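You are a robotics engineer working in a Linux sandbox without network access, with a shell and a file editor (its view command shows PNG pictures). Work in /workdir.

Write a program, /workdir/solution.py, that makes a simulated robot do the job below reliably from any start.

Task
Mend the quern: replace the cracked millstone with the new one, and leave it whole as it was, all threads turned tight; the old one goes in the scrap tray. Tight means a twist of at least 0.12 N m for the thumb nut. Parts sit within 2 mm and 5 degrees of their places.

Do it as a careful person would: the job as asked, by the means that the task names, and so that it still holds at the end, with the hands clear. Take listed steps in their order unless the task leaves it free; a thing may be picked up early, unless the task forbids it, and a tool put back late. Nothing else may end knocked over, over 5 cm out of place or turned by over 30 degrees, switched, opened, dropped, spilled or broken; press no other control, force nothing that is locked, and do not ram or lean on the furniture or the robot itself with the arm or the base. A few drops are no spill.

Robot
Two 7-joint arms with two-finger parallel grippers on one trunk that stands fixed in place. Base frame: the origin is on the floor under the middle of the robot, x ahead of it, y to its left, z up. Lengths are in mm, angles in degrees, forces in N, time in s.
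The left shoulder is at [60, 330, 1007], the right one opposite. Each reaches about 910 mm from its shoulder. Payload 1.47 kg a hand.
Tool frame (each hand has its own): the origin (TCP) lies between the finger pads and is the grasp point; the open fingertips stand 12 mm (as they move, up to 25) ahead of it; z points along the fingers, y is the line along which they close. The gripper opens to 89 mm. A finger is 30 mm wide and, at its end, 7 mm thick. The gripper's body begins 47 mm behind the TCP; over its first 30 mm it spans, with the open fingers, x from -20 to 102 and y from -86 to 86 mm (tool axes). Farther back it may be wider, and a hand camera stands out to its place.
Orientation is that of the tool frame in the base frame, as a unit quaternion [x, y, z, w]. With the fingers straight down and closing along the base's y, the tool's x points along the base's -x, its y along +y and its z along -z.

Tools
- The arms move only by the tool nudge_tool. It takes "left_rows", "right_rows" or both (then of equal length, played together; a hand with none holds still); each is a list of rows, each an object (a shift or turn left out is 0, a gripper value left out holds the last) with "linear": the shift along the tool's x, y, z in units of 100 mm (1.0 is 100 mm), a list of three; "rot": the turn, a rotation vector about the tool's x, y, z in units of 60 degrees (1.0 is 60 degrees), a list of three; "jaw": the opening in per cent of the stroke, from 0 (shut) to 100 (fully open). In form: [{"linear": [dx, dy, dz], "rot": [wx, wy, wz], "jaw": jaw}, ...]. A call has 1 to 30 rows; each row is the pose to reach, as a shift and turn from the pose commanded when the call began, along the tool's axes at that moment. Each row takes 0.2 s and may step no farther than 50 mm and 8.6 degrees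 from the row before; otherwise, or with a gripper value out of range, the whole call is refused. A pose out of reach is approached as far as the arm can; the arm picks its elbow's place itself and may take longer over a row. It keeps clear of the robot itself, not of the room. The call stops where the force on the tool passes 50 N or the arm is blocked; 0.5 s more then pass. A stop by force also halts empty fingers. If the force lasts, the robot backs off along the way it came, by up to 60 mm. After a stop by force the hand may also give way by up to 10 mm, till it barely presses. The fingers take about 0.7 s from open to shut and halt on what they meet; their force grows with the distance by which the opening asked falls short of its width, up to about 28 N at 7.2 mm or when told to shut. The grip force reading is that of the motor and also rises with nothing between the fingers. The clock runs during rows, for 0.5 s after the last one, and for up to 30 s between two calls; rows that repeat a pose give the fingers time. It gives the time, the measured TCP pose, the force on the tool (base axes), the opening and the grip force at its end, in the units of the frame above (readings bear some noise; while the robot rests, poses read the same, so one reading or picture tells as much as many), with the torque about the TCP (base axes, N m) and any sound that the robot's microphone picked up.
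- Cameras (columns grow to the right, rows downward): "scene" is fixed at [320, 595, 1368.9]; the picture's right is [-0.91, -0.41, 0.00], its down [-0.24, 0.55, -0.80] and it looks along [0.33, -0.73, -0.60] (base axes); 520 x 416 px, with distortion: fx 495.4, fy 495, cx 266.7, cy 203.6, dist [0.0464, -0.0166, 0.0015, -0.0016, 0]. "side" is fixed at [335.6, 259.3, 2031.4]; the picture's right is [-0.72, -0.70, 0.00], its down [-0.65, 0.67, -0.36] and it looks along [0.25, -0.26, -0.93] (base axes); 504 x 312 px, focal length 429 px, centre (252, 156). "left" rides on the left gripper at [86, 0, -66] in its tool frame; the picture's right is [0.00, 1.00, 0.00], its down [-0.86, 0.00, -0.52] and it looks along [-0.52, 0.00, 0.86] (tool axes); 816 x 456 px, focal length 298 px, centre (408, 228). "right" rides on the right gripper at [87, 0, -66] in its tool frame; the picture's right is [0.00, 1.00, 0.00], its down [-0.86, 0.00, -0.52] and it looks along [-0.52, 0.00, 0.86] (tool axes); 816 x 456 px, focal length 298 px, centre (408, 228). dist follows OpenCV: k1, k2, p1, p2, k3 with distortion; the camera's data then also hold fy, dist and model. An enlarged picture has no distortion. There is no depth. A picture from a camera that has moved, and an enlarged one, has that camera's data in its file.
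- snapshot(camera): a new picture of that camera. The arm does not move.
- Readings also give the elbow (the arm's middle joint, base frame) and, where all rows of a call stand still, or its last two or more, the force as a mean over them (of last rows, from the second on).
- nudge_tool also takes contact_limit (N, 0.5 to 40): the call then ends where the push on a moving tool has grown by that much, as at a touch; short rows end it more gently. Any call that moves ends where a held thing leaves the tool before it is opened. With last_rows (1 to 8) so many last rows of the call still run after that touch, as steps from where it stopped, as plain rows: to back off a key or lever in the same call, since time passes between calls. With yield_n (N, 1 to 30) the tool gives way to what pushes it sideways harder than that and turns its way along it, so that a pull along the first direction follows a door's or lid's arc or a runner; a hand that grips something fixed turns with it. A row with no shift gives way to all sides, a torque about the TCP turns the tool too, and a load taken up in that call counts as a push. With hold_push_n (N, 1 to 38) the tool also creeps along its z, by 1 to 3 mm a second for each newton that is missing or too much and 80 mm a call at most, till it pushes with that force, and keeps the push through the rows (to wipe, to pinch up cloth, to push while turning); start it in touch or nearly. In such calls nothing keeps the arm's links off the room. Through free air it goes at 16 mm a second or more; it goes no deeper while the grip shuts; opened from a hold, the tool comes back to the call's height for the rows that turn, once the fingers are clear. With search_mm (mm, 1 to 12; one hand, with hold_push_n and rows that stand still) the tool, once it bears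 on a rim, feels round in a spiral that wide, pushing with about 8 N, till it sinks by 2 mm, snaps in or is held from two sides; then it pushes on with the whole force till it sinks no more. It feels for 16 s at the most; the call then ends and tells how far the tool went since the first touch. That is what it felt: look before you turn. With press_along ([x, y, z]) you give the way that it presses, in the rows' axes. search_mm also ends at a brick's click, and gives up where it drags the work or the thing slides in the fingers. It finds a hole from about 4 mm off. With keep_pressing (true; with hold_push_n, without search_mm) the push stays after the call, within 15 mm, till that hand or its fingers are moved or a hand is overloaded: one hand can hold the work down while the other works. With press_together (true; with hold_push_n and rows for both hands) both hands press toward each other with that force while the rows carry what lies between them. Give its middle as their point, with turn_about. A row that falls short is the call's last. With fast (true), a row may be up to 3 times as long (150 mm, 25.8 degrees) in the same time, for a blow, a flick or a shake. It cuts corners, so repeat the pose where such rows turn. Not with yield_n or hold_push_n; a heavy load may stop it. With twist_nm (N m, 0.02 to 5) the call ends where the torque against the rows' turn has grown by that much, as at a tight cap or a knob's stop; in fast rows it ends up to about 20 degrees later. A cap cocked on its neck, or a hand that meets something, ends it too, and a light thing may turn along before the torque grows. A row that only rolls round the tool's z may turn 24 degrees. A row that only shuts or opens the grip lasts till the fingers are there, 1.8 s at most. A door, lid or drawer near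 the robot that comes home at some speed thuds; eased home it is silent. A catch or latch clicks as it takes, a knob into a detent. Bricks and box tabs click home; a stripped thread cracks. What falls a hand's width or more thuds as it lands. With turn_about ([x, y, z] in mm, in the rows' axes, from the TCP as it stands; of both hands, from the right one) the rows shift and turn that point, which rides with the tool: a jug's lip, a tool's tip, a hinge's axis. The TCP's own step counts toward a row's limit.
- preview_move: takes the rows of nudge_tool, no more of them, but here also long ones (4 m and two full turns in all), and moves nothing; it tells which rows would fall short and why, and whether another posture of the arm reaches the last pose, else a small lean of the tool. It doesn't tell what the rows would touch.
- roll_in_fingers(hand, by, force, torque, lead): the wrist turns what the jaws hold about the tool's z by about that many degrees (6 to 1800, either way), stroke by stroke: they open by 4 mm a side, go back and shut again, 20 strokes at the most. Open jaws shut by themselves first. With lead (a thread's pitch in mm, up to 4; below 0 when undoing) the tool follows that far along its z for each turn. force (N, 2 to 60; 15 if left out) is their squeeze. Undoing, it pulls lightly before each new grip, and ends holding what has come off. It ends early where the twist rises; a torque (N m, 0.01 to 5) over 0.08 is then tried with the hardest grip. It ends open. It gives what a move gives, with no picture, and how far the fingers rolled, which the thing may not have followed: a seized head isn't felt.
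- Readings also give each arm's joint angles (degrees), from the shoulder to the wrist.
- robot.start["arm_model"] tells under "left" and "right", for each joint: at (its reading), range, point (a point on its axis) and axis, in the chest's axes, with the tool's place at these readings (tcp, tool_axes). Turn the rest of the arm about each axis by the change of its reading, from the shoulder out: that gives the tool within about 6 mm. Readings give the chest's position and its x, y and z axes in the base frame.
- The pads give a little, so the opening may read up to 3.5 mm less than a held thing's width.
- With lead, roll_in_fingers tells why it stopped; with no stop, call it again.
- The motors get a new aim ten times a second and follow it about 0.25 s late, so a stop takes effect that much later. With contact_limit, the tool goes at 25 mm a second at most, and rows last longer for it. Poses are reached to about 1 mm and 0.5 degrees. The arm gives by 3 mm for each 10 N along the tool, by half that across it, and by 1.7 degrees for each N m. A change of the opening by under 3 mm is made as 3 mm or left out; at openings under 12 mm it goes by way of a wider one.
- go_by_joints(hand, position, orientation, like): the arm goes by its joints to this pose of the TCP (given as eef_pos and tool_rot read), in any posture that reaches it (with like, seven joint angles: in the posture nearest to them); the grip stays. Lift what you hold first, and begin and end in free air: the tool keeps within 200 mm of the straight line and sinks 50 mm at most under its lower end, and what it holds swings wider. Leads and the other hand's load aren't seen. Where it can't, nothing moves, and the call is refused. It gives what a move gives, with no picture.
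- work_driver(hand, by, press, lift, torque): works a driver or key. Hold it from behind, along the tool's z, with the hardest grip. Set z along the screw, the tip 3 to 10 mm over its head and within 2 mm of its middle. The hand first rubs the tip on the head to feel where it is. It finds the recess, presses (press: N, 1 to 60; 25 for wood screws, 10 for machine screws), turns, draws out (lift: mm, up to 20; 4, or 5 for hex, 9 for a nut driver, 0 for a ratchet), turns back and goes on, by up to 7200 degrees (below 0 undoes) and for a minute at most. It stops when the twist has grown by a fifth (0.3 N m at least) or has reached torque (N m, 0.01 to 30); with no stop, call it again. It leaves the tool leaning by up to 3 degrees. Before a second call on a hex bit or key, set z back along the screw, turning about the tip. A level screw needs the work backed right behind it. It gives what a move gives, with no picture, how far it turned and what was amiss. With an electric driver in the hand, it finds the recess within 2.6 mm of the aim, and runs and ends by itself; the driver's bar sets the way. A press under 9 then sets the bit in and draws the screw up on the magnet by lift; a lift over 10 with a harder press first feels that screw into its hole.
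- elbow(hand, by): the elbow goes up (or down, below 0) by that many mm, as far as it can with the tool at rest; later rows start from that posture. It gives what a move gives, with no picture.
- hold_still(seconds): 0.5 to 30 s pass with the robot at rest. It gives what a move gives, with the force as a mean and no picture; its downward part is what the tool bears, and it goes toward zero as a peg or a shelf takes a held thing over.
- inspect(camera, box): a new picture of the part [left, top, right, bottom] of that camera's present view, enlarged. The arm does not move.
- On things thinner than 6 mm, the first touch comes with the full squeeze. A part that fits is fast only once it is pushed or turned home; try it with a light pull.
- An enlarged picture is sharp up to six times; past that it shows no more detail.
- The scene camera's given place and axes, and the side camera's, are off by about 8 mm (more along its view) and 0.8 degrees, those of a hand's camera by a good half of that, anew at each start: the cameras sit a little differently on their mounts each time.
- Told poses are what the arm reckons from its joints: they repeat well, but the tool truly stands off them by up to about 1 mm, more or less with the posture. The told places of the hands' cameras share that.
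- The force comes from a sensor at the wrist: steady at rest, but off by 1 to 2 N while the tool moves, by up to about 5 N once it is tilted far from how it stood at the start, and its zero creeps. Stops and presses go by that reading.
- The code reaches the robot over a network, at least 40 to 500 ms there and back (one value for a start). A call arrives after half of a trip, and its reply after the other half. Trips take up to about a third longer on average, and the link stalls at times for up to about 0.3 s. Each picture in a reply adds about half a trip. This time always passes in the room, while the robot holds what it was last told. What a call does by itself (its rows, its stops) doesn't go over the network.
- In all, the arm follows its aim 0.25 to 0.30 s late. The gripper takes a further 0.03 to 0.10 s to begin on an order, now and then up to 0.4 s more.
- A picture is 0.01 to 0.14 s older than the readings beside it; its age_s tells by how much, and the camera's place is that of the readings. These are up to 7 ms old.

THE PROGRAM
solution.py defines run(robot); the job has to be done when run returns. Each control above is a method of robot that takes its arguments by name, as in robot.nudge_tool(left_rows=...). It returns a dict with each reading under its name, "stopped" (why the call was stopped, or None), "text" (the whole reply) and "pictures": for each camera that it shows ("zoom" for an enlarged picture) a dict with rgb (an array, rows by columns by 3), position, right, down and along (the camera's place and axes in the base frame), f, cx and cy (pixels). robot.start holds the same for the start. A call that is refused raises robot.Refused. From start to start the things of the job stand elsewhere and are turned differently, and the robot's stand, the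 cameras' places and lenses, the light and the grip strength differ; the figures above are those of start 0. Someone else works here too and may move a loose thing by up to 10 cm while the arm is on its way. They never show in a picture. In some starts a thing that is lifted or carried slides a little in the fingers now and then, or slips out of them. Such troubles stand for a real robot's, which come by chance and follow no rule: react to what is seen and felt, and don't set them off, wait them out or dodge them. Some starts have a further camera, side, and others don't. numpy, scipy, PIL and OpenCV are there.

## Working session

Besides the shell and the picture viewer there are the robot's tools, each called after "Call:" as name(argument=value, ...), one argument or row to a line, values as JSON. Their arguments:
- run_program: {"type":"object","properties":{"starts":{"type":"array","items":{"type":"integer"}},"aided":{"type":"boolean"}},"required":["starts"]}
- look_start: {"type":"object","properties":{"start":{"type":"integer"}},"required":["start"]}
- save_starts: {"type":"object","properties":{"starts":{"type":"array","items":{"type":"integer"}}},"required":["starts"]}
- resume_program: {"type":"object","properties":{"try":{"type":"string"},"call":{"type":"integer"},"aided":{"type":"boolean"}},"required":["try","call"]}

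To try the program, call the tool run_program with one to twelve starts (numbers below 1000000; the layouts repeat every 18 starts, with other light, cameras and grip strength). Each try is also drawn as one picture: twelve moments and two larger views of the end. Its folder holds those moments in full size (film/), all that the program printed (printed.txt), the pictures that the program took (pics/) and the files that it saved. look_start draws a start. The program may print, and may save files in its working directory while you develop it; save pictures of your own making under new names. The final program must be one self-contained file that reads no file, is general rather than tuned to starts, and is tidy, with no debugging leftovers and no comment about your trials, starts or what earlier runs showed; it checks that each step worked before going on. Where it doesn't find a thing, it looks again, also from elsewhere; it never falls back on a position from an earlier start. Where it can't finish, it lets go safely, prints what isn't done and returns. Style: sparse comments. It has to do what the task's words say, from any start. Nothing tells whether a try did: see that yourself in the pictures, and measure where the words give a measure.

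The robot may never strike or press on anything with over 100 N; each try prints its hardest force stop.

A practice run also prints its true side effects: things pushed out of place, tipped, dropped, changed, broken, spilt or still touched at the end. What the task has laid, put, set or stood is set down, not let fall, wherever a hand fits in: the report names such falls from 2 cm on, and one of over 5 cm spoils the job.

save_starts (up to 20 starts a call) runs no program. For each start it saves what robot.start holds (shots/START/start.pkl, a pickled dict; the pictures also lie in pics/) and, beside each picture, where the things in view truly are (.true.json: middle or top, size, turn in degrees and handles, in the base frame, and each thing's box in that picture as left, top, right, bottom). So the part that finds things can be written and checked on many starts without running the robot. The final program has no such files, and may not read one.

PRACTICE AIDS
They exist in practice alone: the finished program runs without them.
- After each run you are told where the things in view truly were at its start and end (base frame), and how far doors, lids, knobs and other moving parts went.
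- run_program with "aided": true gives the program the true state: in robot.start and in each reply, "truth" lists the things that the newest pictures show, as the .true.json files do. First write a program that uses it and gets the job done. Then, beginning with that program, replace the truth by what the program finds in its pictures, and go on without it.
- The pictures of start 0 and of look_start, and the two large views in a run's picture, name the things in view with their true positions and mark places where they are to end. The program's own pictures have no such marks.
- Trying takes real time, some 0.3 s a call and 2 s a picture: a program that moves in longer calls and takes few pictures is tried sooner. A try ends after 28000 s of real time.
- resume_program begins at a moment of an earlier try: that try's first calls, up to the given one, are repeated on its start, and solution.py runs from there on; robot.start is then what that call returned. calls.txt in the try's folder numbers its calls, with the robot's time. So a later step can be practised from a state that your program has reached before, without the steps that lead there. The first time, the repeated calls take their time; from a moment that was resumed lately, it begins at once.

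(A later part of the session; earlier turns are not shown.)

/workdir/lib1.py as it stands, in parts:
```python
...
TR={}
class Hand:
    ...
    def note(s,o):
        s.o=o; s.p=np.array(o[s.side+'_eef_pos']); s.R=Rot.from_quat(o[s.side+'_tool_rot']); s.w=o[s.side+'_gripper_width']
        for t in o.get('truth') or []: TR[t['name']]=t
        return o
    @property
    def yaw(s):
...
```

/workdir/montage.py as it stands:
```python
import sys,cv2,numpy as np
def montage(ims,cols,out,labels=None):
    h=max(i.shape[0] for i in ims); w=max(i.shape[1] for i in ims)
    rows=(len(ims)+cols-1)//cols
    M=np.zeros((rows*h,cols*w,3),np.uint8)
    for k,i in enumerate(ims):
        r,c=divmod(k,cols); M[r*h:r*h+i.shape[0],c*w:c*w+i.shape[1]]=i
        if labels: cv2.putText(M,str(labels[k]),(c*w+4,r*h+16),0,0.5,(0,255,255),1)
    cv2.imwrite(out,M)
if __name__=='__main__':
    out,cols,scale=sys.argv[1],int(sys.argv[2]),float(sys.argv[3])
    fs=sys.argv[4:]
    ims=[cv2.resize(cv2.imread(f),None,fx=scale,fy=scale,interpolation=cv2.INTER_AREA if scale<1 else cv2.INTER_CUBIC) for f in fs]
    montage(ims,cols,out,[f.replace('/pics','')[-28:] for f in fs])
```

Call:
run_program(
  starts=[1,2],
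  aided=true,
)

```text
start 1: the program crashed; ended at 4 s after 3 calls; force stops 0; side effects: none; picture: runs/005_start1/film.png
truly, at the start (base frame, mm): spice quern middle [573.0, 54.0, 794.0], turned -69.0 degrees; new millstone middle [576.0, 294.0, 764.0], turned -165.0 degrees; quern crank middle [581.0, 33.0, 851.0], turned -69.0 degrees; thumb nut middle [573.0, 54.0, 851.0], turned -69.0 degrees; cracked millstone middle [573.0, 54.0, 822.0], turned -69.0 degrees; quern scrap top [580.0, -135.0, 744.0], turned -97.0 degrees; cherry jar middle [540.0, -340.0, 777.0], turned -103.0 degrees; scrap tray middle [580.0, -135.0, 753.0], turned -97.0 degrees; quern parts board middle [633.0, 286.0, 744.0], turned -102.0 degrees
truly, at the end (base frame, mm): spice quern middle [573.0, 54.0, 794.0], turned -69.0 degrees; new millstone middle [576.0, 294.0, 764.0], turned -165.0 degrees; quern crank middle [581.0, 33.0, 851.0], turned -69.0 degrees; thumb nut middle [573.0, 54.0, 851.0], turned -69.0 degrees; cracked millstone middle [573.0, 54.0, 822.0], turned -69.0 degrees; quern scrap top [580.0, -135.0, 744.0], turned -97.0 degrees; scrap tray middle [580.0, -135.0, 753.0], turned -97.0 degrees; quern parts board middle [633.0, 286.0, 744.0], turned -102.0 degrees; cherry jar middle [540.0, -340.0, 777.0], turned -103.0 degrees; quern leaflet middle [877.0, 76.0, 873.0], turned -90.0 degrees
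Traceback (most recent call last):
  File "solution.py", line 127, in run
    try: job(robot,R,L)
         ~~~^^^^^^^^^^^
  File "solution.py", line 65, in job
    R.go([q[0]-90,q[1]-60,1020],-10); R.snap('survey0')
                                      ~~~~~~^^^^^^^^^^^
  File "solution.py", line 52, in snap
    o=s.note(s.r.snapshot(camera=s.side)); s.keep(tag,o['pictures'][s.side],names)
  File "solution.py", line 16, in note
    s.o=o; s.p=np.array(o[s.side+'_eef_pos']); s.R=Rot.from_quat(o[s.side+'_tool_rot']); s.w=o[s.side+'_gripper_width']
                        ~^^^^^^^^^^^^^^^^^^^
KeyError: 'right_eef_pos'

start 2: the program crashed; ended at 5 s after 3 calls; force stops 0; side effects: none; picture: runs/005_start2/film.png
truly, at the start (base frame, mm): spice quern middle [685.0, -100.0, 794.0], turned -68.0 degrees; new millstone middle [589.0, 202.0, 764.0], turned -102.0 degrees; quern crank middle [693.0, -120.0, 851.0], turned -68.0 degrees; thumb nut middle [685.0, -100.0, 851.0], turned -68.0 degrees; cracked millstone middle [685.0, -100.0, 822.0], turned -68.0 degrees; quern scrap top [623.0, -291.0, 744.0], turned -102.0 degrees; scrap tray middle [623.0, -291.0, 753.0], turned -102.0 degrees; cherry jar middle [540.0, -490.0, 777.0], turned -103.0 degrees; quern parts board middle [663.0, 125.0, 744.0], turned -84.0 degrees
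truly, at the end (base frame, mm): spice quern middle [685.0, -100.0, 794.0], turned -68.0 degrees; new millstone middle [589.0, 202.0, 764.0], turned -102.0 degrees; quern crank middle [693.0, -120.0, 851.0], turned -68.0 degrees; thumb nut middle [685.0, -100.0, 851.0], turned -68.0 degrees; cracked millstone middle [685.0, -100.0, 822.0], turned -68.0 degrees; quern scrap top [623.0, -291.0, 744.0], turned -102.0 degrees; scrap tray middle [623.0, -291.0, 753.0], turned -102.0 degrees; quern leaflet middle [901.0, -102.0, 873.0], turned -91.0 degrees; quern parts board middle [663.0, 125.0, 744.0], turned -84.0 degrees; cherry jar middle [540.0, -490.0, 777.0], turned -103.0 degrees
Traceback (most recent call last):
  File "solution.py", line 127, in run
    try: job(robot,R,L)
         ~~~^^^^^^^^^^^
  File "solution.py", line 65, in job
    R.go([q[0]-90,q[1]-60,1020],-10); R.snap('survey0')
                                      ~~~~~~^^^^^^^^^^^
  File "solution.py", line 52, in snap
    o=s.note(s.r.snapshot(camera=s.side)); s.keep(tag,o['pictures'][s.side],names)
  File "solution.py", line 16, in note
    s.o=o; s.p=np.array(o[s.side+'_eef_pos']); s.R=Rot.from_quat(o[s.side+'_tool_rot']); s.w=o[s.side+'_gripper_width']
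                        ~^^^^^^^^^^^^^^^^^^^
KeyError: 'right_eef_pos'
```

```bash
cd /workdir; ls runs
```

```text
002_start0
003_start0
004_start0
005_start1
005_start2
```

```bash
cd /workdir; python3 - <<'E'
s=open('lib1.py').read()
s=s.replace("""        s.o=o; s.p=np""","""        for t in o.get('truth') or []: TR[t['name']]=t
        if s.side+'_eef_pos' not in o: return o
        s.o=o; s.p=np""")
open('lib1.py','w').write(s)
E
cat lib1.py body.py > solution.py
```

```text
(no output)
```

Call:
run_program(
  starts=[1,2],
  aided=true,
)

```text
start 1: the program ran to its end; ended at 513 s after 129 calls; force stops 0; side effects: none; picture: runs/006_start1/film.png
truly, at the start (base frame, mm): spice quern middle [573.0, 54.0, 794.0], turned -69.0 degrees; new millstone middle [576.0, 294.0, 764.0], turned -165.0 degrees; quern crank middle [581.0, 33.0, 851.0], turned -69.0 degrees; thumb nut middle [573.0, 54.0, 851.0], turned -69.0 degrees; cracked millstone middle [573.0, 54.0, 822.0], turned -69.0 degrees; quern scrap top [580.0, -135.0, 744.0], turned -97.0 degrees; cherry jar middle [540.0, -340.0, 777.0], turned -103.0 degrees; scrap tray middle [580.0, -135.0, 753.0], turned -97.0 degrees; quern parts board middle [633.0, 286.0, 744.0], turned -102.0 degrees
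truly, at the end (base frame, mm): spice quern middle [573.0, 54.0, 794.0], turned -69.0 degrees; new millstone middle [573.0, 54.0, 822.0], turned 112.0 degrees; quern crank middle [582.0, 34.0, 851.0], turned -68.0 degrees; thumb nut middle [573.0, 54.0, 851.0], turned -135.0 degrees; cracked millstone middle [580.0, -137.0, 760.0], turned -102.0 degrees; quern scrap top [580.0, -135.0, 744.0], turned -97.0 degrees; scrap tray middle [580.0, -135.0, 753.0], turned -97.0 degrees; quern parts board middle [633.0, 285.0, 744.0], turned -102.0 degrees; quern leaflet middle [877.0, 76.0, 873.0], turned -90.0 degrees; cherry jar middle [540.0, -340.0, 777.0], turned -103.0 degrees
rank_in quern crank [582.0, 34.0, 858.0] -67.0 1 in hand [-21.6   1.    5.5]
search t 347.9 [572.9  53.  855.5] yaw -69.2 F [0.7, 0.8, 0.6] M [-0.02, 0.02, -0.02] w 33.9 stopped in row 3 (right hand): it sank and bears again, or is held fro {'the right tool went since the first touch': [-0.5, -1.3, -1.3]}
     crank_in2 quern crank [581.0, 33.0, 852.0] -67.0 0 in hand [-21.6   0.5   3.3]
     crank_on2 quern crank [581.0, 33.0, 851.0] -67.0 1 in hand [-21.7   0.6  63.8]
     crank_on2 new millstone [573.0, 53.0, 822.0] 113.0 0 in hand [-0.5  0.1 93. ]
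     nut_table thumb nut [502.0, -35.0, 752.0] -134.0 0 in hand [ 2.5  1.8 62.8]
     nut_held2 thumb nut [574.0, 54.0, 873.0] -134.0 0 in hand [-0.8  0.3 21.8]
nut on t 363.8 [572.5  53.5 880.7] yaw -19.8 F [-0.2, -0.4, -0.7] M [-0.03, 0.06, 0.0] w 27.5 stopped in row 14 (right hand): the force on the tool changed by as mu 
     nut_on thumb nut [573.0, 54.0, 859.0] -134.0 0 in hand [-0.3  0.6 21.7]
turn t 367.2 [574.8  53.7 880.1] yaw -150.2 F [3.8, -0.5, 4.2] M [0.11, -0.04, 0.02] w 27.5  
     nut_turn thumb nut [573.0, 54.0, 858.0] 96.0 0 in hand [-1.6 -1.2 22.1]
turn t 370.6 [573.6  51.9 879.5] yaw -280.6 F [-0.6, -3.9, 3.9] M [-0.01, 0.04, 0.01] w 27.5  
     nut_turn thumb nut [573.0, 54.0, 858.0] -34.0 0 in hand [-2.   1.  21.5]
roll t 442.7 [573.6  53.1 876.9] yaw -280.9 F [0.0, 0.1, 0.1] M [-0.02, -0.01, 0.0] w 41.6  {'fingers rolled': 1090.0, 'strokes': 7}
     nut_end thumb nut [573.0, 54.0, 854.0] -45.0 0 in hand [-0.9  1.1 22.9]
     nut_end spice quern [573.0, 54.0, 794.0] -69.0 0 in hand [-1.1  2.  82.9]
     nut_end quern crank [582.0, 34.0, 851.0] -68.0 1 in hand [ 17.1 -11.5  26.1]
roll t 511.5 [573.6  53.3 873.2] yaw -148.4 F [-0.1, 0.0, -0.1] M [0.01, -0.02, -0.02] w 41.9 the twist at the wrist rose to the torque asked for {'fingers rolled': 820.0, 'strokes': 7}
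     nut_end thumb nut [573.0, 54.0, 851.0] -135.0 0 in hand [-0.4 -1.2 22.2]
     nut_end spice quern [573.0, 54.0, 794.0] -69.0 0 in hand [-1.  -1.8 79.2]
     nut_end quern crank [582.0, 34.0, 851.0] -68.0 1 in hand [-3.2 20.6 22.4]
e: [-0.18, 0.16, -0.13]
right_moment: [0.01, -0.02, -0.02]
right_gripper_width: 41.9
right_grasp_force: 0.1
right_joint angles: [27.9, 38.7, 12.7, 78.7, -9.7, 63.0, 10.7]
right_elbow: [251.9, -214.9, 1202.9]
chest position: [0.1, 0.0, 1007.2]
chest axes: [[1.0, 0.0, 0.0], [0.0, 1.0, 0.0], [0.0, 0.0, 1.0]]
fingers rolled: 820.0
strokes: 7
stopped: the twist at the wrist rose to the torque asked for

start 2: the program ran to its end; ended at 357 s after 83 calls; force stops 1, the hardest at 50 N; side effects: none; picture: runs/006_start2/film.png
truly, at the start (base frame, mm): spice quern middle [685.0, -100.0, 794.0], turned -68.0 degrees; new millstone middle [589.0, 202.0, 764.0], turned -102.0 degrees; quern crank middle [693.0, -120.0, 851.0], turned -68.0 degrees; thumb nut middle [685.0, -100.0, 851.0], turned -68.0 degrees; cracked millstone middle [685.0, -100.0, 822.0], turned -68.0 degrees; quern scrap top [623.0, -291.0, 744.0], turned -102.0 degrees; scrap tray middle [623.0, -291.0, 753.0], turned -102.0 degrees; cherry jar middle [540.0, -490.0, 777.0], turned -103.0 degrees; quern parts board middle [663.0, 125.0, 744.0], turned -84.0 degrees
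truly, at the end (base frame, mm): spice quern middle [685.0, -100.0, 794.0], turned -68.0 degrees; new millstone middle [591.0, 15.0, 756.0], turned 164.0 degrees; quern crank middle [588.0, -300.0, 765.0], turned -90.0 degrees; thumb nut middle [615.0, -190.0, 752.0], turned 25.0 degrees; cracked millstone middle [623.0, -310.0, 764.0], turned -116.0 degrees; quern scrap top [623.0, -298.0, 744.0], turned -102.0 degrees; quern leaflet middle [901.0, -102.0, 873.0], turned -91.0 degrees; scrap tray middle [623.0, -298.0, 753.0], turned -102.0 degrees; quern parts board middle [664.0, 131.0, 744.0], turned -86.0 degrees; cherry jar middle [540.0, -490.0, 777.0], turned -103.0 degrees
ngers rolled': -920.0, 'strokes': 6}
roll t 257.4 [ 684.5 -100.1  889.5] yaw 9.9 F [-0.2, 0.2, -0.9] M [-0.04, -0.04, 0.01] w 27.2 it has come off its thread and is still held {'fingers rolled': -910.0, 'strokes': 6}
     nut_held thumb nut [684.0, -101.0, 879.0] 25.0 2 in hand [ 0.4 -0.9 26. ]
     nut_held spice quern [685.0, -100.0, 794.0] -68.0 0 in hand [ -1.1  -0.3 111. ]
set t 265.6 [ 615.1 -190.2  778.3] yaw 9.9 F [-0.3, 0.2, 0.4] M [-0.05, -0.02, 0.02] w 27.2 stopped in row 9 (right hand): the force on the tool changed by as muc 
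     nut_set thumb nut [615.0, -190.0, 752.0] 25.0 2 in hand [ 0.   0.2 26.3]
     crank_held quern crank [693.0, -120.0, 880.0] -68.0 1 in hand [-21.7  -0.2   5. ]
STOP t 283.1 [ 586.4 -271.2  790.9] yaw -90.0 F [0.3, 0.4, 1.4] M [-0.02, -0.01, 0.01] w 34.4 stopped in row 4 (right hand): the force on the tool passed its limit  {'stops so far': '1, the hardest at 50 N'}
set t 284.5 [ 586.  -270.8  790.8] yaw -89.9 F [-0.3, 0.2, 0.6] M [-0.03, -0.01, 0.02] w 34.4 stopped in row 3 (right hand): the force on the tool changed by as muc {'stops so far': '1, the hardest at 50 N'}
     old_held cracked millstone [685.0, -100.0, 872.0] -72.0 0 in hand [-0.2 -0.  12.5]
set t 303.8 [ 624.4 -299.6  781.8] yaw -102.1 F [-0.2, 0.0, -1.6] M [-0.01, -0.04, 0.01] w 56.0 stopped in row 3 (right hand): the force on the tool changed by as muc {'stops so far': '1, the hardest at 50 N'}
     new_left new millstone [589.0, 202.0, 764.0] -102.0 0 in hand [-0.1  0.3 85.6]
     new_left_held new millstone [590.0, 202.0, 784.0] -101.0 1 in hand [-0.9 -0.1 10.3]
set t 323.6 [589.6 -15.1 769.7] yaw 10.2 F [0.2, -0.4, -2.0] M [0.05, 0.03, 0.0] w 57.2 stopped in row 7 (left hand): the force on the tool changed by as much {'stops so far': '1, the hardest at 50 N'}
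     new_right new millstone [590.0, -16.0, 756.0] -101.0 0 in hand [-0.6 -0.6 63.2]
STOP t 353.4 [ 685.4 -100.2  885.7] yaw -20.0 F [-0.6, 0.2, 0.1] M [-0.04, -0.08, 0.01] w 0.0 stopped in row 5 (right hand): the held thing left the tool; the comma {'stops so far': '1, the hardest at 50 N'}
[('spice quern', [685.0, -100.0, 794.0], 0), ('new millstone', [591.0, 15.0, 756.0], 180), ('quern crank', [588.0, -300.0, 765.0], 0), ('thumb nut', [615.0, -190.0, 752.0], 0), ('cracked millstone', [623.0, -310.0, 764.0], 7), ('scrap tray', [623.0, -298.0, 753.0], 0), ('cherry jar', [540.0, -490.0, 777.0], 0), ('quern parts board', [664.0, 131.0, 744.0], 0), ('quern leaflet', [901.0, -102.0, 873.0], 0)]
```

```bash
cd /workdir; for s in 1 2; do cut -c1-230 runs/006_start$s/printed.txt; echo; done
```

```text
corr t 23.4 [573.2  54.1 899.8] yaw -90.2 F [0.1, 0.0, 0.0] M [0.0, 0.0, 0.0] w 0.0  
corr t 24.2 [572.2  54.2 899.6] yaw -89.6 F [-0.1, 0.1, -0.3] M [-0.03, 0.0, 0.0] w 0.0  
corr t 25.1 [573.5  53.6 900.8] yaw -90.2 F [0.2, -0.2, -0.1] M [0.02, 0.02, 0.0] w 0.0  
touch t 27.7 [573.2  54.  888.5] yaw -90.2 F [-0.2, -0.3, 0.6] M [0.01, -0.03, 0.0] w 0.0 stopped in row 10 (right hand): the force on the tool changed by as mu 
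grip t 32.1 [573.5  54.3 873. ] yaw -90.2 F [2.5, 0.5, -0.1] M [0.02, -0.04, 0.0] w 27.5  
roll t 101.2 [573.8  53.4 875.8] yaw 0.3 F [0.0, 0.1, -0.1] M [-0.01, -0.01, -0.01] w 40.8  {'fingers rolled': -810.0, 'strokes': 6}
roll t 175.4 [573.3  52.9 878.6] yaw 20.9 F [0.1, 0.0, -0.2] M [-0.01, -0.01, -0.01] w 40.8  {'fingers rolled': -920.0, 'strokes': 6}
roll t 234.4 [573.2  53.  885.9] yaw -329.0 F [-0.1, 0.3, -0.9] M [-0.04, -0.03, -0.02] w 26.9 it has come off its thread and is still held {'fingers rolled': -730.0, 'strokes': 5}
     nut_held thumb nut [573.0, 54.0, 880.0] -134.0 1 in hand [-0.1  1.2 21. ]
     nut_held spice quern [573.0, 54.0, 794.0] -69.0 0 in hand [  0.6   0.7 107. ]
set t 240.8 [502.7 -35.3 773.2] yaw -328.9 F [0.3, 0.0, 0.0] M [-0.05, 0.05, -0.01] w 26.9 stopped in row 9 (right hand): the force on the tool changed by as muc 
     nut_set thumb nut [502.0, -35.0, 752.0] -134.0 1 in hand [ 0.5  0.7 21.2]
     crank_held quern crank [580.0, 34.0, 880.0] -70.0 0 in hand [-21.2  -0.7   5.2]
set t 261.9 [ 474.1 -115.7  765.5] yaw -89.9 F [0.1, 0.2, 0.1] M [-0.02, 0.02, -0.02] w 33.9 stopped in row 9 (right hand): the force on the tool changed by as muc 
     old_held cracked millstone [573.0, 53.0, 875.0] -73.0 0 in hand [-1.5 -0.   9.8]
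set t 277.8 [ 580.4 -135.4  769.5] yaw -97.1 F [0.5, 0.5, 0.1] M [-0.04, 0.05, -0.01] w 57.6 stopped in row 8 (right hand): the force on the tool changed by as muc 
     new_left new millstone [576.0, 294.0, 764.0] -165.0 0 in hand [ 0.1  0.3 85.8]
     new_left_held new millstone [577.0, 295.0, 784.0] -165.0 0 in hand [-1.1  0.5 11.4]
set t 292.7 [477.6 139.2 767.7] yaw 10.1 F [-0.2, 0.1, -1.8] M [-0.02, -0.02, 0.01] w 57.6 stopped in row 8 (left hand): the force on the tool changed by as much 
     new_right new millstone [478.0, 139.0, 756.0] -165.0 0 in hand [-1.5  0.6 64.4]
     new_held new millstone [573.0, 54.0, 876.0] 112.0 0 in hand [-0.6  0.   9.4]
     new_held spice quern [573.0, 54.0, 794.0] -69.0 0 in hand [-0.8 -0.1 91.4]
over t 317.0 [573.2  54.2 881.5] yaw -104.1 F [-0.1, -0.1, -1.4] M [0.0, -0.02, -0.01] w 57.6  
stone in t 321.4 [573.3  53.8 848.2] yaw -104.0 F [1.0, -0.5, -2.2] M [-0.04, -0.03, -0.01] w 57.6 stopped in row 19 (right hand): the force on the tool changed by as mu 
     new_in new millstone [573.0, 54.0, 839.0] 111.0 0 in hand [ 0.1 -0.4  9.2]
     new_in spice quern [573.0, 54.0, 794.0] -69.0 0 in hand [ 0.  -0.4 54.2]
     new_on new millstone [573.0, 53.0, 822.0] 111.0 0 in hand [-1.8  0.5 77.2]
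     crank_table quern crank [473.0, -137.0, 761.0] -91.0 0 in hand [-21.4  -0.7  54. ]
     crank_held2 quern crank [581.0, 34.0, 880.0] -67.0 1 in hand [-22.2   0.4   5.5]
crank in t 337.7 [573.3  53.8 863.5] yaw -68.9 F [0.1, 0.1, -0.5] M [0.0, 0.01, -0.01] w 33.9 stopped in row 8 (right hand): the force on the tool changed by as muc 
     crank_in quern crank [582.0, 34.0, 858.0] -67.0 1 in hand [-21.6   1.    5.5]
search t 347.9 [572.9  53.  855.5] yaw -69.2 F [0.7, 0.8, 0.6] M [-0.02, 0.02, -0.02] w 33.9 stopped in row 3 (right hand): it sank and bears again, or is held fro {'the right tool went since the first touch': [-0.5, -1.3, -1.3]}
     crank_in2 quern crank [581.0, 33.0, 852.0] -67.0 0 in hand [-21.6   0.5   3.3]
     crank_on2 quern crank [581.0, 33.0, 851.0] -67.0 1 in hand [-21.7   0.6  63.8]
     crank_on2 new millstone [573.0, 53.0, 822.0] 113.0 0 in hand [-0.5  0.1 93. ]
     nut_table thumb nut [502.0, -35.0, 752.0] -134.0 0 in hand [ 2.5  1.8 62.8]
     nut_held2 thumb nut [574.0, 54.0, 873.0] -134.0 0 in hand [-0.8  0.3 21.8]
nut on t 363.8 [572.5  53.5 880.7] yaw -19.8 F [-0.2, -0.4, -0.7] M [-0.03, 0.06, 0.0] w 27.5 stopped in row 14 (right hand): the force on the tool changed by as mu 
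     nut_on thumb nut [573.0, 54.0, 859.0] -134.0 0 in hand [-0.3  0.6 21.7]
turn t 367.2 [574.8  53.7 880.1] yaw -150.2 F [3.8, -0.5, 4.2] M [0.11, -0.04, 0.02] w 27.5  
     nut_turn thumb nut [573.0, 54.0, 858.0] 96.0 0 in hand [-1.6 -1.2 22.1]
turn t 370.6 [573.6  51.9 879.5] yaw -280.6 F [-0.6, -3.9, 3.9] M [-0.01, 0.04, 0.01] w 27.5  
     nut_turn thumb nut [573.0, 54.0, 858.0] -34.0 0 in hand [-2.   1.  21.5]
roll t 442.7 [573.6  53.1 876.9] yaw -280.9 F [0.0, 0.1, 0.1] M [-0.02, -0.01, 0.0] w 41.6  {'fingers rolled': 1090.0, 'strokes': 7}
     nut_end thumb nut [573.0, 54.0, 854.0] -45.0 0 in hand [-0.9  1.1 22.9]
     nut_end spice quern [573.0, 54.0, 794.0] -69.0 0 in hand [-1.1  2.  82.9]
     nut_end quern crank [582.0, 34.0, 851.0] -68.0 1 in hand [ 17.1 -11.5  26.1]
roll t 511.5 [573.6  53.3 873.2] yaw -148.4 F [-0.1, 0.0, -0.1] M [0.01, -0.02, -0.02] w 41.9 the twist at the wrist rose to the torque asked for {'fingers rolled': 820.0, 'strokes': 7}
     nut_end thumb nut [573.0, 54.0, 851.0] -135.0 0 in hand [-0.4 -1.2 22.2]
     nut_end spice quern [573.0, 54.0, 794.0] -69.0 0 in hand [-1.  -1.8 79.2]
     nut_end quern crank [582.0, 34.0, 851.0] -68.0 1 in hand [-3.2 20.6 22.4]
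e: [-0.18, 0.16, -0.13]
right_moment: [0.01, -0.02, -0.02]
right_gripper_width: 41.9
right_grasp_force: 0.1
right_joint angles: [27.9, 38.7, 12.7, 78.7, -9.7, 63.0, 10.7]
right_elbow: [251.9, -214.9, 1202.9]
chest position: [0.1, 0.0, 1007.2]
chest axes: [[1.0, 0.0, 0.0], [0.0, 1.0, 0.0], [0.0, 0.0, 1.0]]
fingers rolled: 820.0
strokes: 7
stopped: the twist at the wrist rose to the torque asked for

corr t 29.1 [684.9 -99.7 899.4] yaw -90.2 F [0.1, 0.0, 0.2] M [0.0, 0.01, 0.01] w 0.0  
corr t 30.3 [686.  -99.9 900.1] yaw -89.7 F [0.2, 0.0, 0.0] M [0.0, 0.02, 0.0] w 0.0  
corr t 31.4 [ 684.4 -100.7  900.8] yaw -90.2 F [0.2, 0.2, 0.0] M [-0.03, 0.02, 0.0] w 0.0  
touch t 34.6 [684.4 -99.7 887.7] yaw -90.2 F [-0.2, -0.2, 0.5] M [-0.01, 0.0, 0.01] w 0.0 stopped in row 11 (right hand): the force on the tool changed by as mu 
grip t 40.2 [ 684.5 -100.3  873.3] yaw -90.2 F [-2.1, -0.1, 0.4] M [-0.02, 0.05, 0.02] w 27.6  
roll t 108.8 [ 684.5 -100.1  876.7] yaw -20.0 F [-0.1, -0.1, 0.0] M [0.0, -0.02, 0.01] w 41.2  {'fingers rolled': -790.0, 'strokes': 6}
roll t 183.8 [ 684.9 -100.   882. ] yaw -0.1 F [-0.2, 0.0, 0.0] M [0.0, -0.04, 0.0] w 41.2  {'fingers rolled': -920.0, 'strokes': 6}
roll t 257.4 [ 684.5 -100.1  889.5] yaw 9.9 F [-0.2, 0.2, -0.9] M [-0.04, -0.04, 0.01] w 27.2 it has come off its thread and is still held {'fingers rolled': -910.0, 'strokes': 6}
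     nut_held thumb nut [684.0, -101.0, 879.0] 25.0 2 in hand [ 0.4 -0.9 26. ]
     nut_held spice quern [685.0, -100.0, 794.0] -68.0 0 in hand [ -1.1  -0.3 111. ]
set t 265.6 [ 615.1 -190.2  778.3] yaw 9.9 F [-0.3, 0.2, 0.4] M [-0.05, -0.02, 0.02] w 27.2 stopped in row 9 (right hand): the force on the tool changed by as muc 
     nut_set thumb nut [615.0, -190.0, 752.0] 25.0 2 in hand [ 0.   0.2 26.3]
     crank_held quern crank [693.0, -120.0, 880.0] -68.0 1 in hand [-21.7  -0.2   5. ]
STOP t 283.1 [ 586.4 -271.2  790.9] yaw -90.0 F [0.3, 0.4, 1.4] M [-0.02, -0.01, 0.01] w 34.4 stopped in row 4 (right hand): the force on the tool passed its limit  {'stops so far': '1, the hardest at 50 N'}
set t 284.5 [ 586.  -270.8  790.8] yaw -89.9 F [-0.3, 0.2, 0.6] M [-0.03, -0.01, 0.02] w 34.4 stopped in row 3 (right hand): the force on the tool changed by as muc {'stops so far': '1, the hardest at 50 N'}
     old_held cracked millstone [685.0, -100.0, 872.0] -72.0 0 in hand [-0.2 -0.  12.5]
set t 303.8 [ 624.4 -299.6  781.8] yaw -102.1 F [-0.2, 0.0, -1.6] M [-0.01, -0.04, 0.01] w 56.0 stopped in row 3 (right hand): the force on the tool changed by as muc {'stops so far': '1, the hardest at 50 N'}
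     new_left new millstone [589.0, 202.0, 764.0] -102.0 0 in hand [-0.1  0.3 85.6]
     new_left_held new millstone [590.0, 202.0, 784.0] -101.0 1 in hand [-0.9 -0.1 10.3]
set t 323.6 [589.6 -15.1 769.7] yaw 10.2 F [0.2, -0.4, -2.0] M [0.05, 0.03, 0.0] w 57.2 stopped in row 7 (left hand): the force on the tool changed by as much {'stops so far': '1, the hardest at 50 N'}
     new_right new millstone [590.0, -16.0, 756.0] -101.0 0 in hand [-0.6 -0.6 63.2]
STOP t 353.4 [ 685.4 -100.2  885.7] yaw -20.0 F [-0.6, 0.2, 0.1] M [-0.04, -0.08, 0.01] w 0.0 stopped in row 5 (right hand): the held thing left the tool; the comma {'stops so far': '1, the hardest at 50 N'}
[('spice quern', [685.0, -100.0, 794.0], 0), ('new millstone', [591.0, 15.0, 756.0], 180), ('quern crank', [588.0, -300.0, 765.0], 0), ('thumb nut', [615.0, -190.0, 752.0], 0), ('cracked millstone', [623.0, -310.0, 764.0], 7), ('s
```

```bash
cd /workdir; ls -l --time-style=full-iso runs/006_start1 runs/006_start2 | awk '{print $7,$9}' | sed 's/\.[0-9]* / /' | sort | tr '\n' ';' | cut -c1-1500; echo; sed -n '74,90p' runs/006_start2/calls.txt | tr '\n' ';'
```

```text
 ; ; ; ; ;00:00:00 calls.txt;00:00:00 calls.txt;00:00:00 film.png;00:00:00 film.png;16:19:27 solution.py;16:19:27 solution.py;16:19:34 survey0.pkl;16:19:36 survey0.pkl;16:19:38 cal0.pkl;16:19:41 cal0.pkl;16:19:43 cal1.pkl;16:19:48 cal1.pkl;16:19:49 cal2.pkl;16:19:55 cal2.pkl;16:19:55 cal3.pkl;16:20:02 cal3.pkl;16:31:42 nut_held.pkl;16:31:56 nut_set.pkl;16:32:15 crank_on.pkl;16:32:32 crank_held.pkl;16:32:34 nut_held.pkl;16:33:00 nut_set.pkl;16:33:06 old_on.pkl;16:33:16 crank_on.pkl;16:33:22 old_held.pkl;16:33:23 tray_look.pkl;16:33:36 crank_held.pkl;16:33:48 tray_done.pkl;16:33:49 left_survey.pkl;16:33:56 new_left.pkl;16:34:09 new_left_held.pkl;16:34:09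 old_on.pkl;16:34:33 old_held.pkl;16:34:36 tray_look.pkl;16:34:50 bare0.pkl;16:35:00 bare1.pkl;16:35:08 new_right.pkl;16:35:20 tray_done.pkl;16:35:22 left_survey.pkl;16:35:35 new_left.pkl;16:35:48 new_held.pkl;16:35:56 new_left_held.pkl;16:36:14 new_in.pkl;16:36:23 new_on.pkl;16:36:37 crank_table.pkl;16:37:05 bare0.pkl;16:37:08 crank_held2.pkl;16:37:19 bare1.pkl;16:37:29 crank_in.pkl;16:37:37 new_right.pkl;16:38:26 pics;16:38:26 printed.txt;16:38:50 crank_in2.pkl;16:39:01 crank_on2.pkl;16:39:15 nut_table.pkl;16:39:41 film;16:39:45 nut_held2.pkl;16:40:06 nut_on.pkl;16:40:56 nut_turn.pkl;16:52:59 nut_end.pkl;16:52:59 pics;16:52:59 printed.txt;16:53:48 film;

74 341.4 s nudge_tool;75 343.7 s nudge_tool;76 344.1 s inspect;77 345.4 s nudge_tool;78 347.5 s nudge_tool;79 349.5 s nudge_tool;80 351.2 s nudge_tool;81 353.4 s nudge_tool;82 356.3 s hold_still;83 356.7 s snapshot;
```

View /workdir/runs/006_start2/film.png

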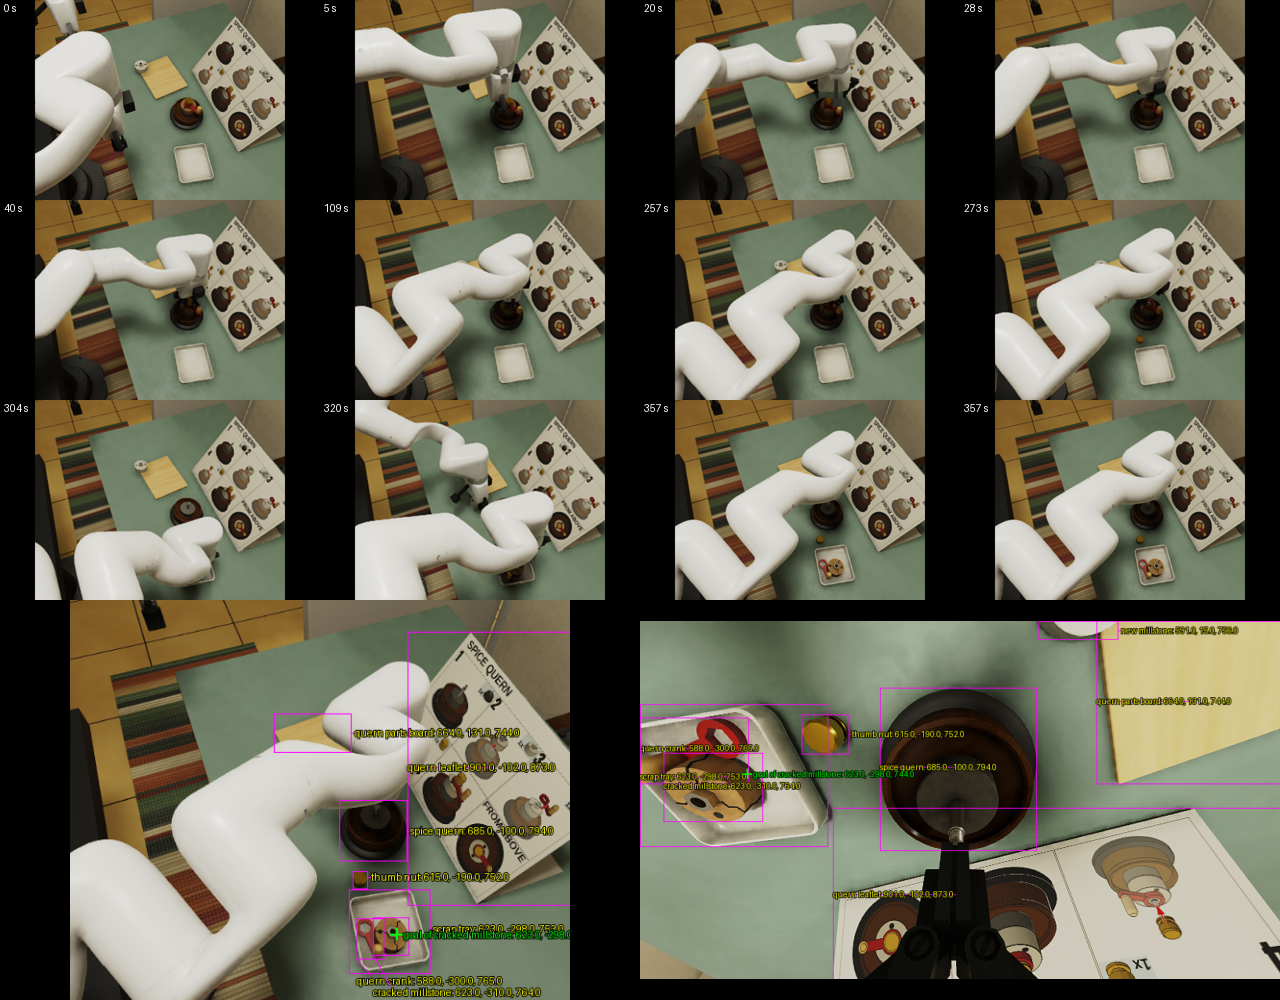

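```bash
cd /workdir; cat > t_show.py <<'E'
import sys,pickle,cv2
from montage import montage
d=sys.argv[1]; tags=sys.argv[4:]; sc=float(sys.argv[3])
montage([cv2.resize(pickle.load(open(f'{d}/{t}.pkl','rb'))['pic']['rgb'][:,:,::-1],None,fx=sc,fy=sc,interpolation=cv2.INTER_AREA) for t in tags],int(sys.argv[2]),'v/a.png',tags)
E
python3 t_show.py runs/006_start1 3 0.65 survey0 cal0 cal1 cal2 bare0 new_right new_held new_on crank_table crank_held2 nut_table nut_held2
```

```text
(no output)
```

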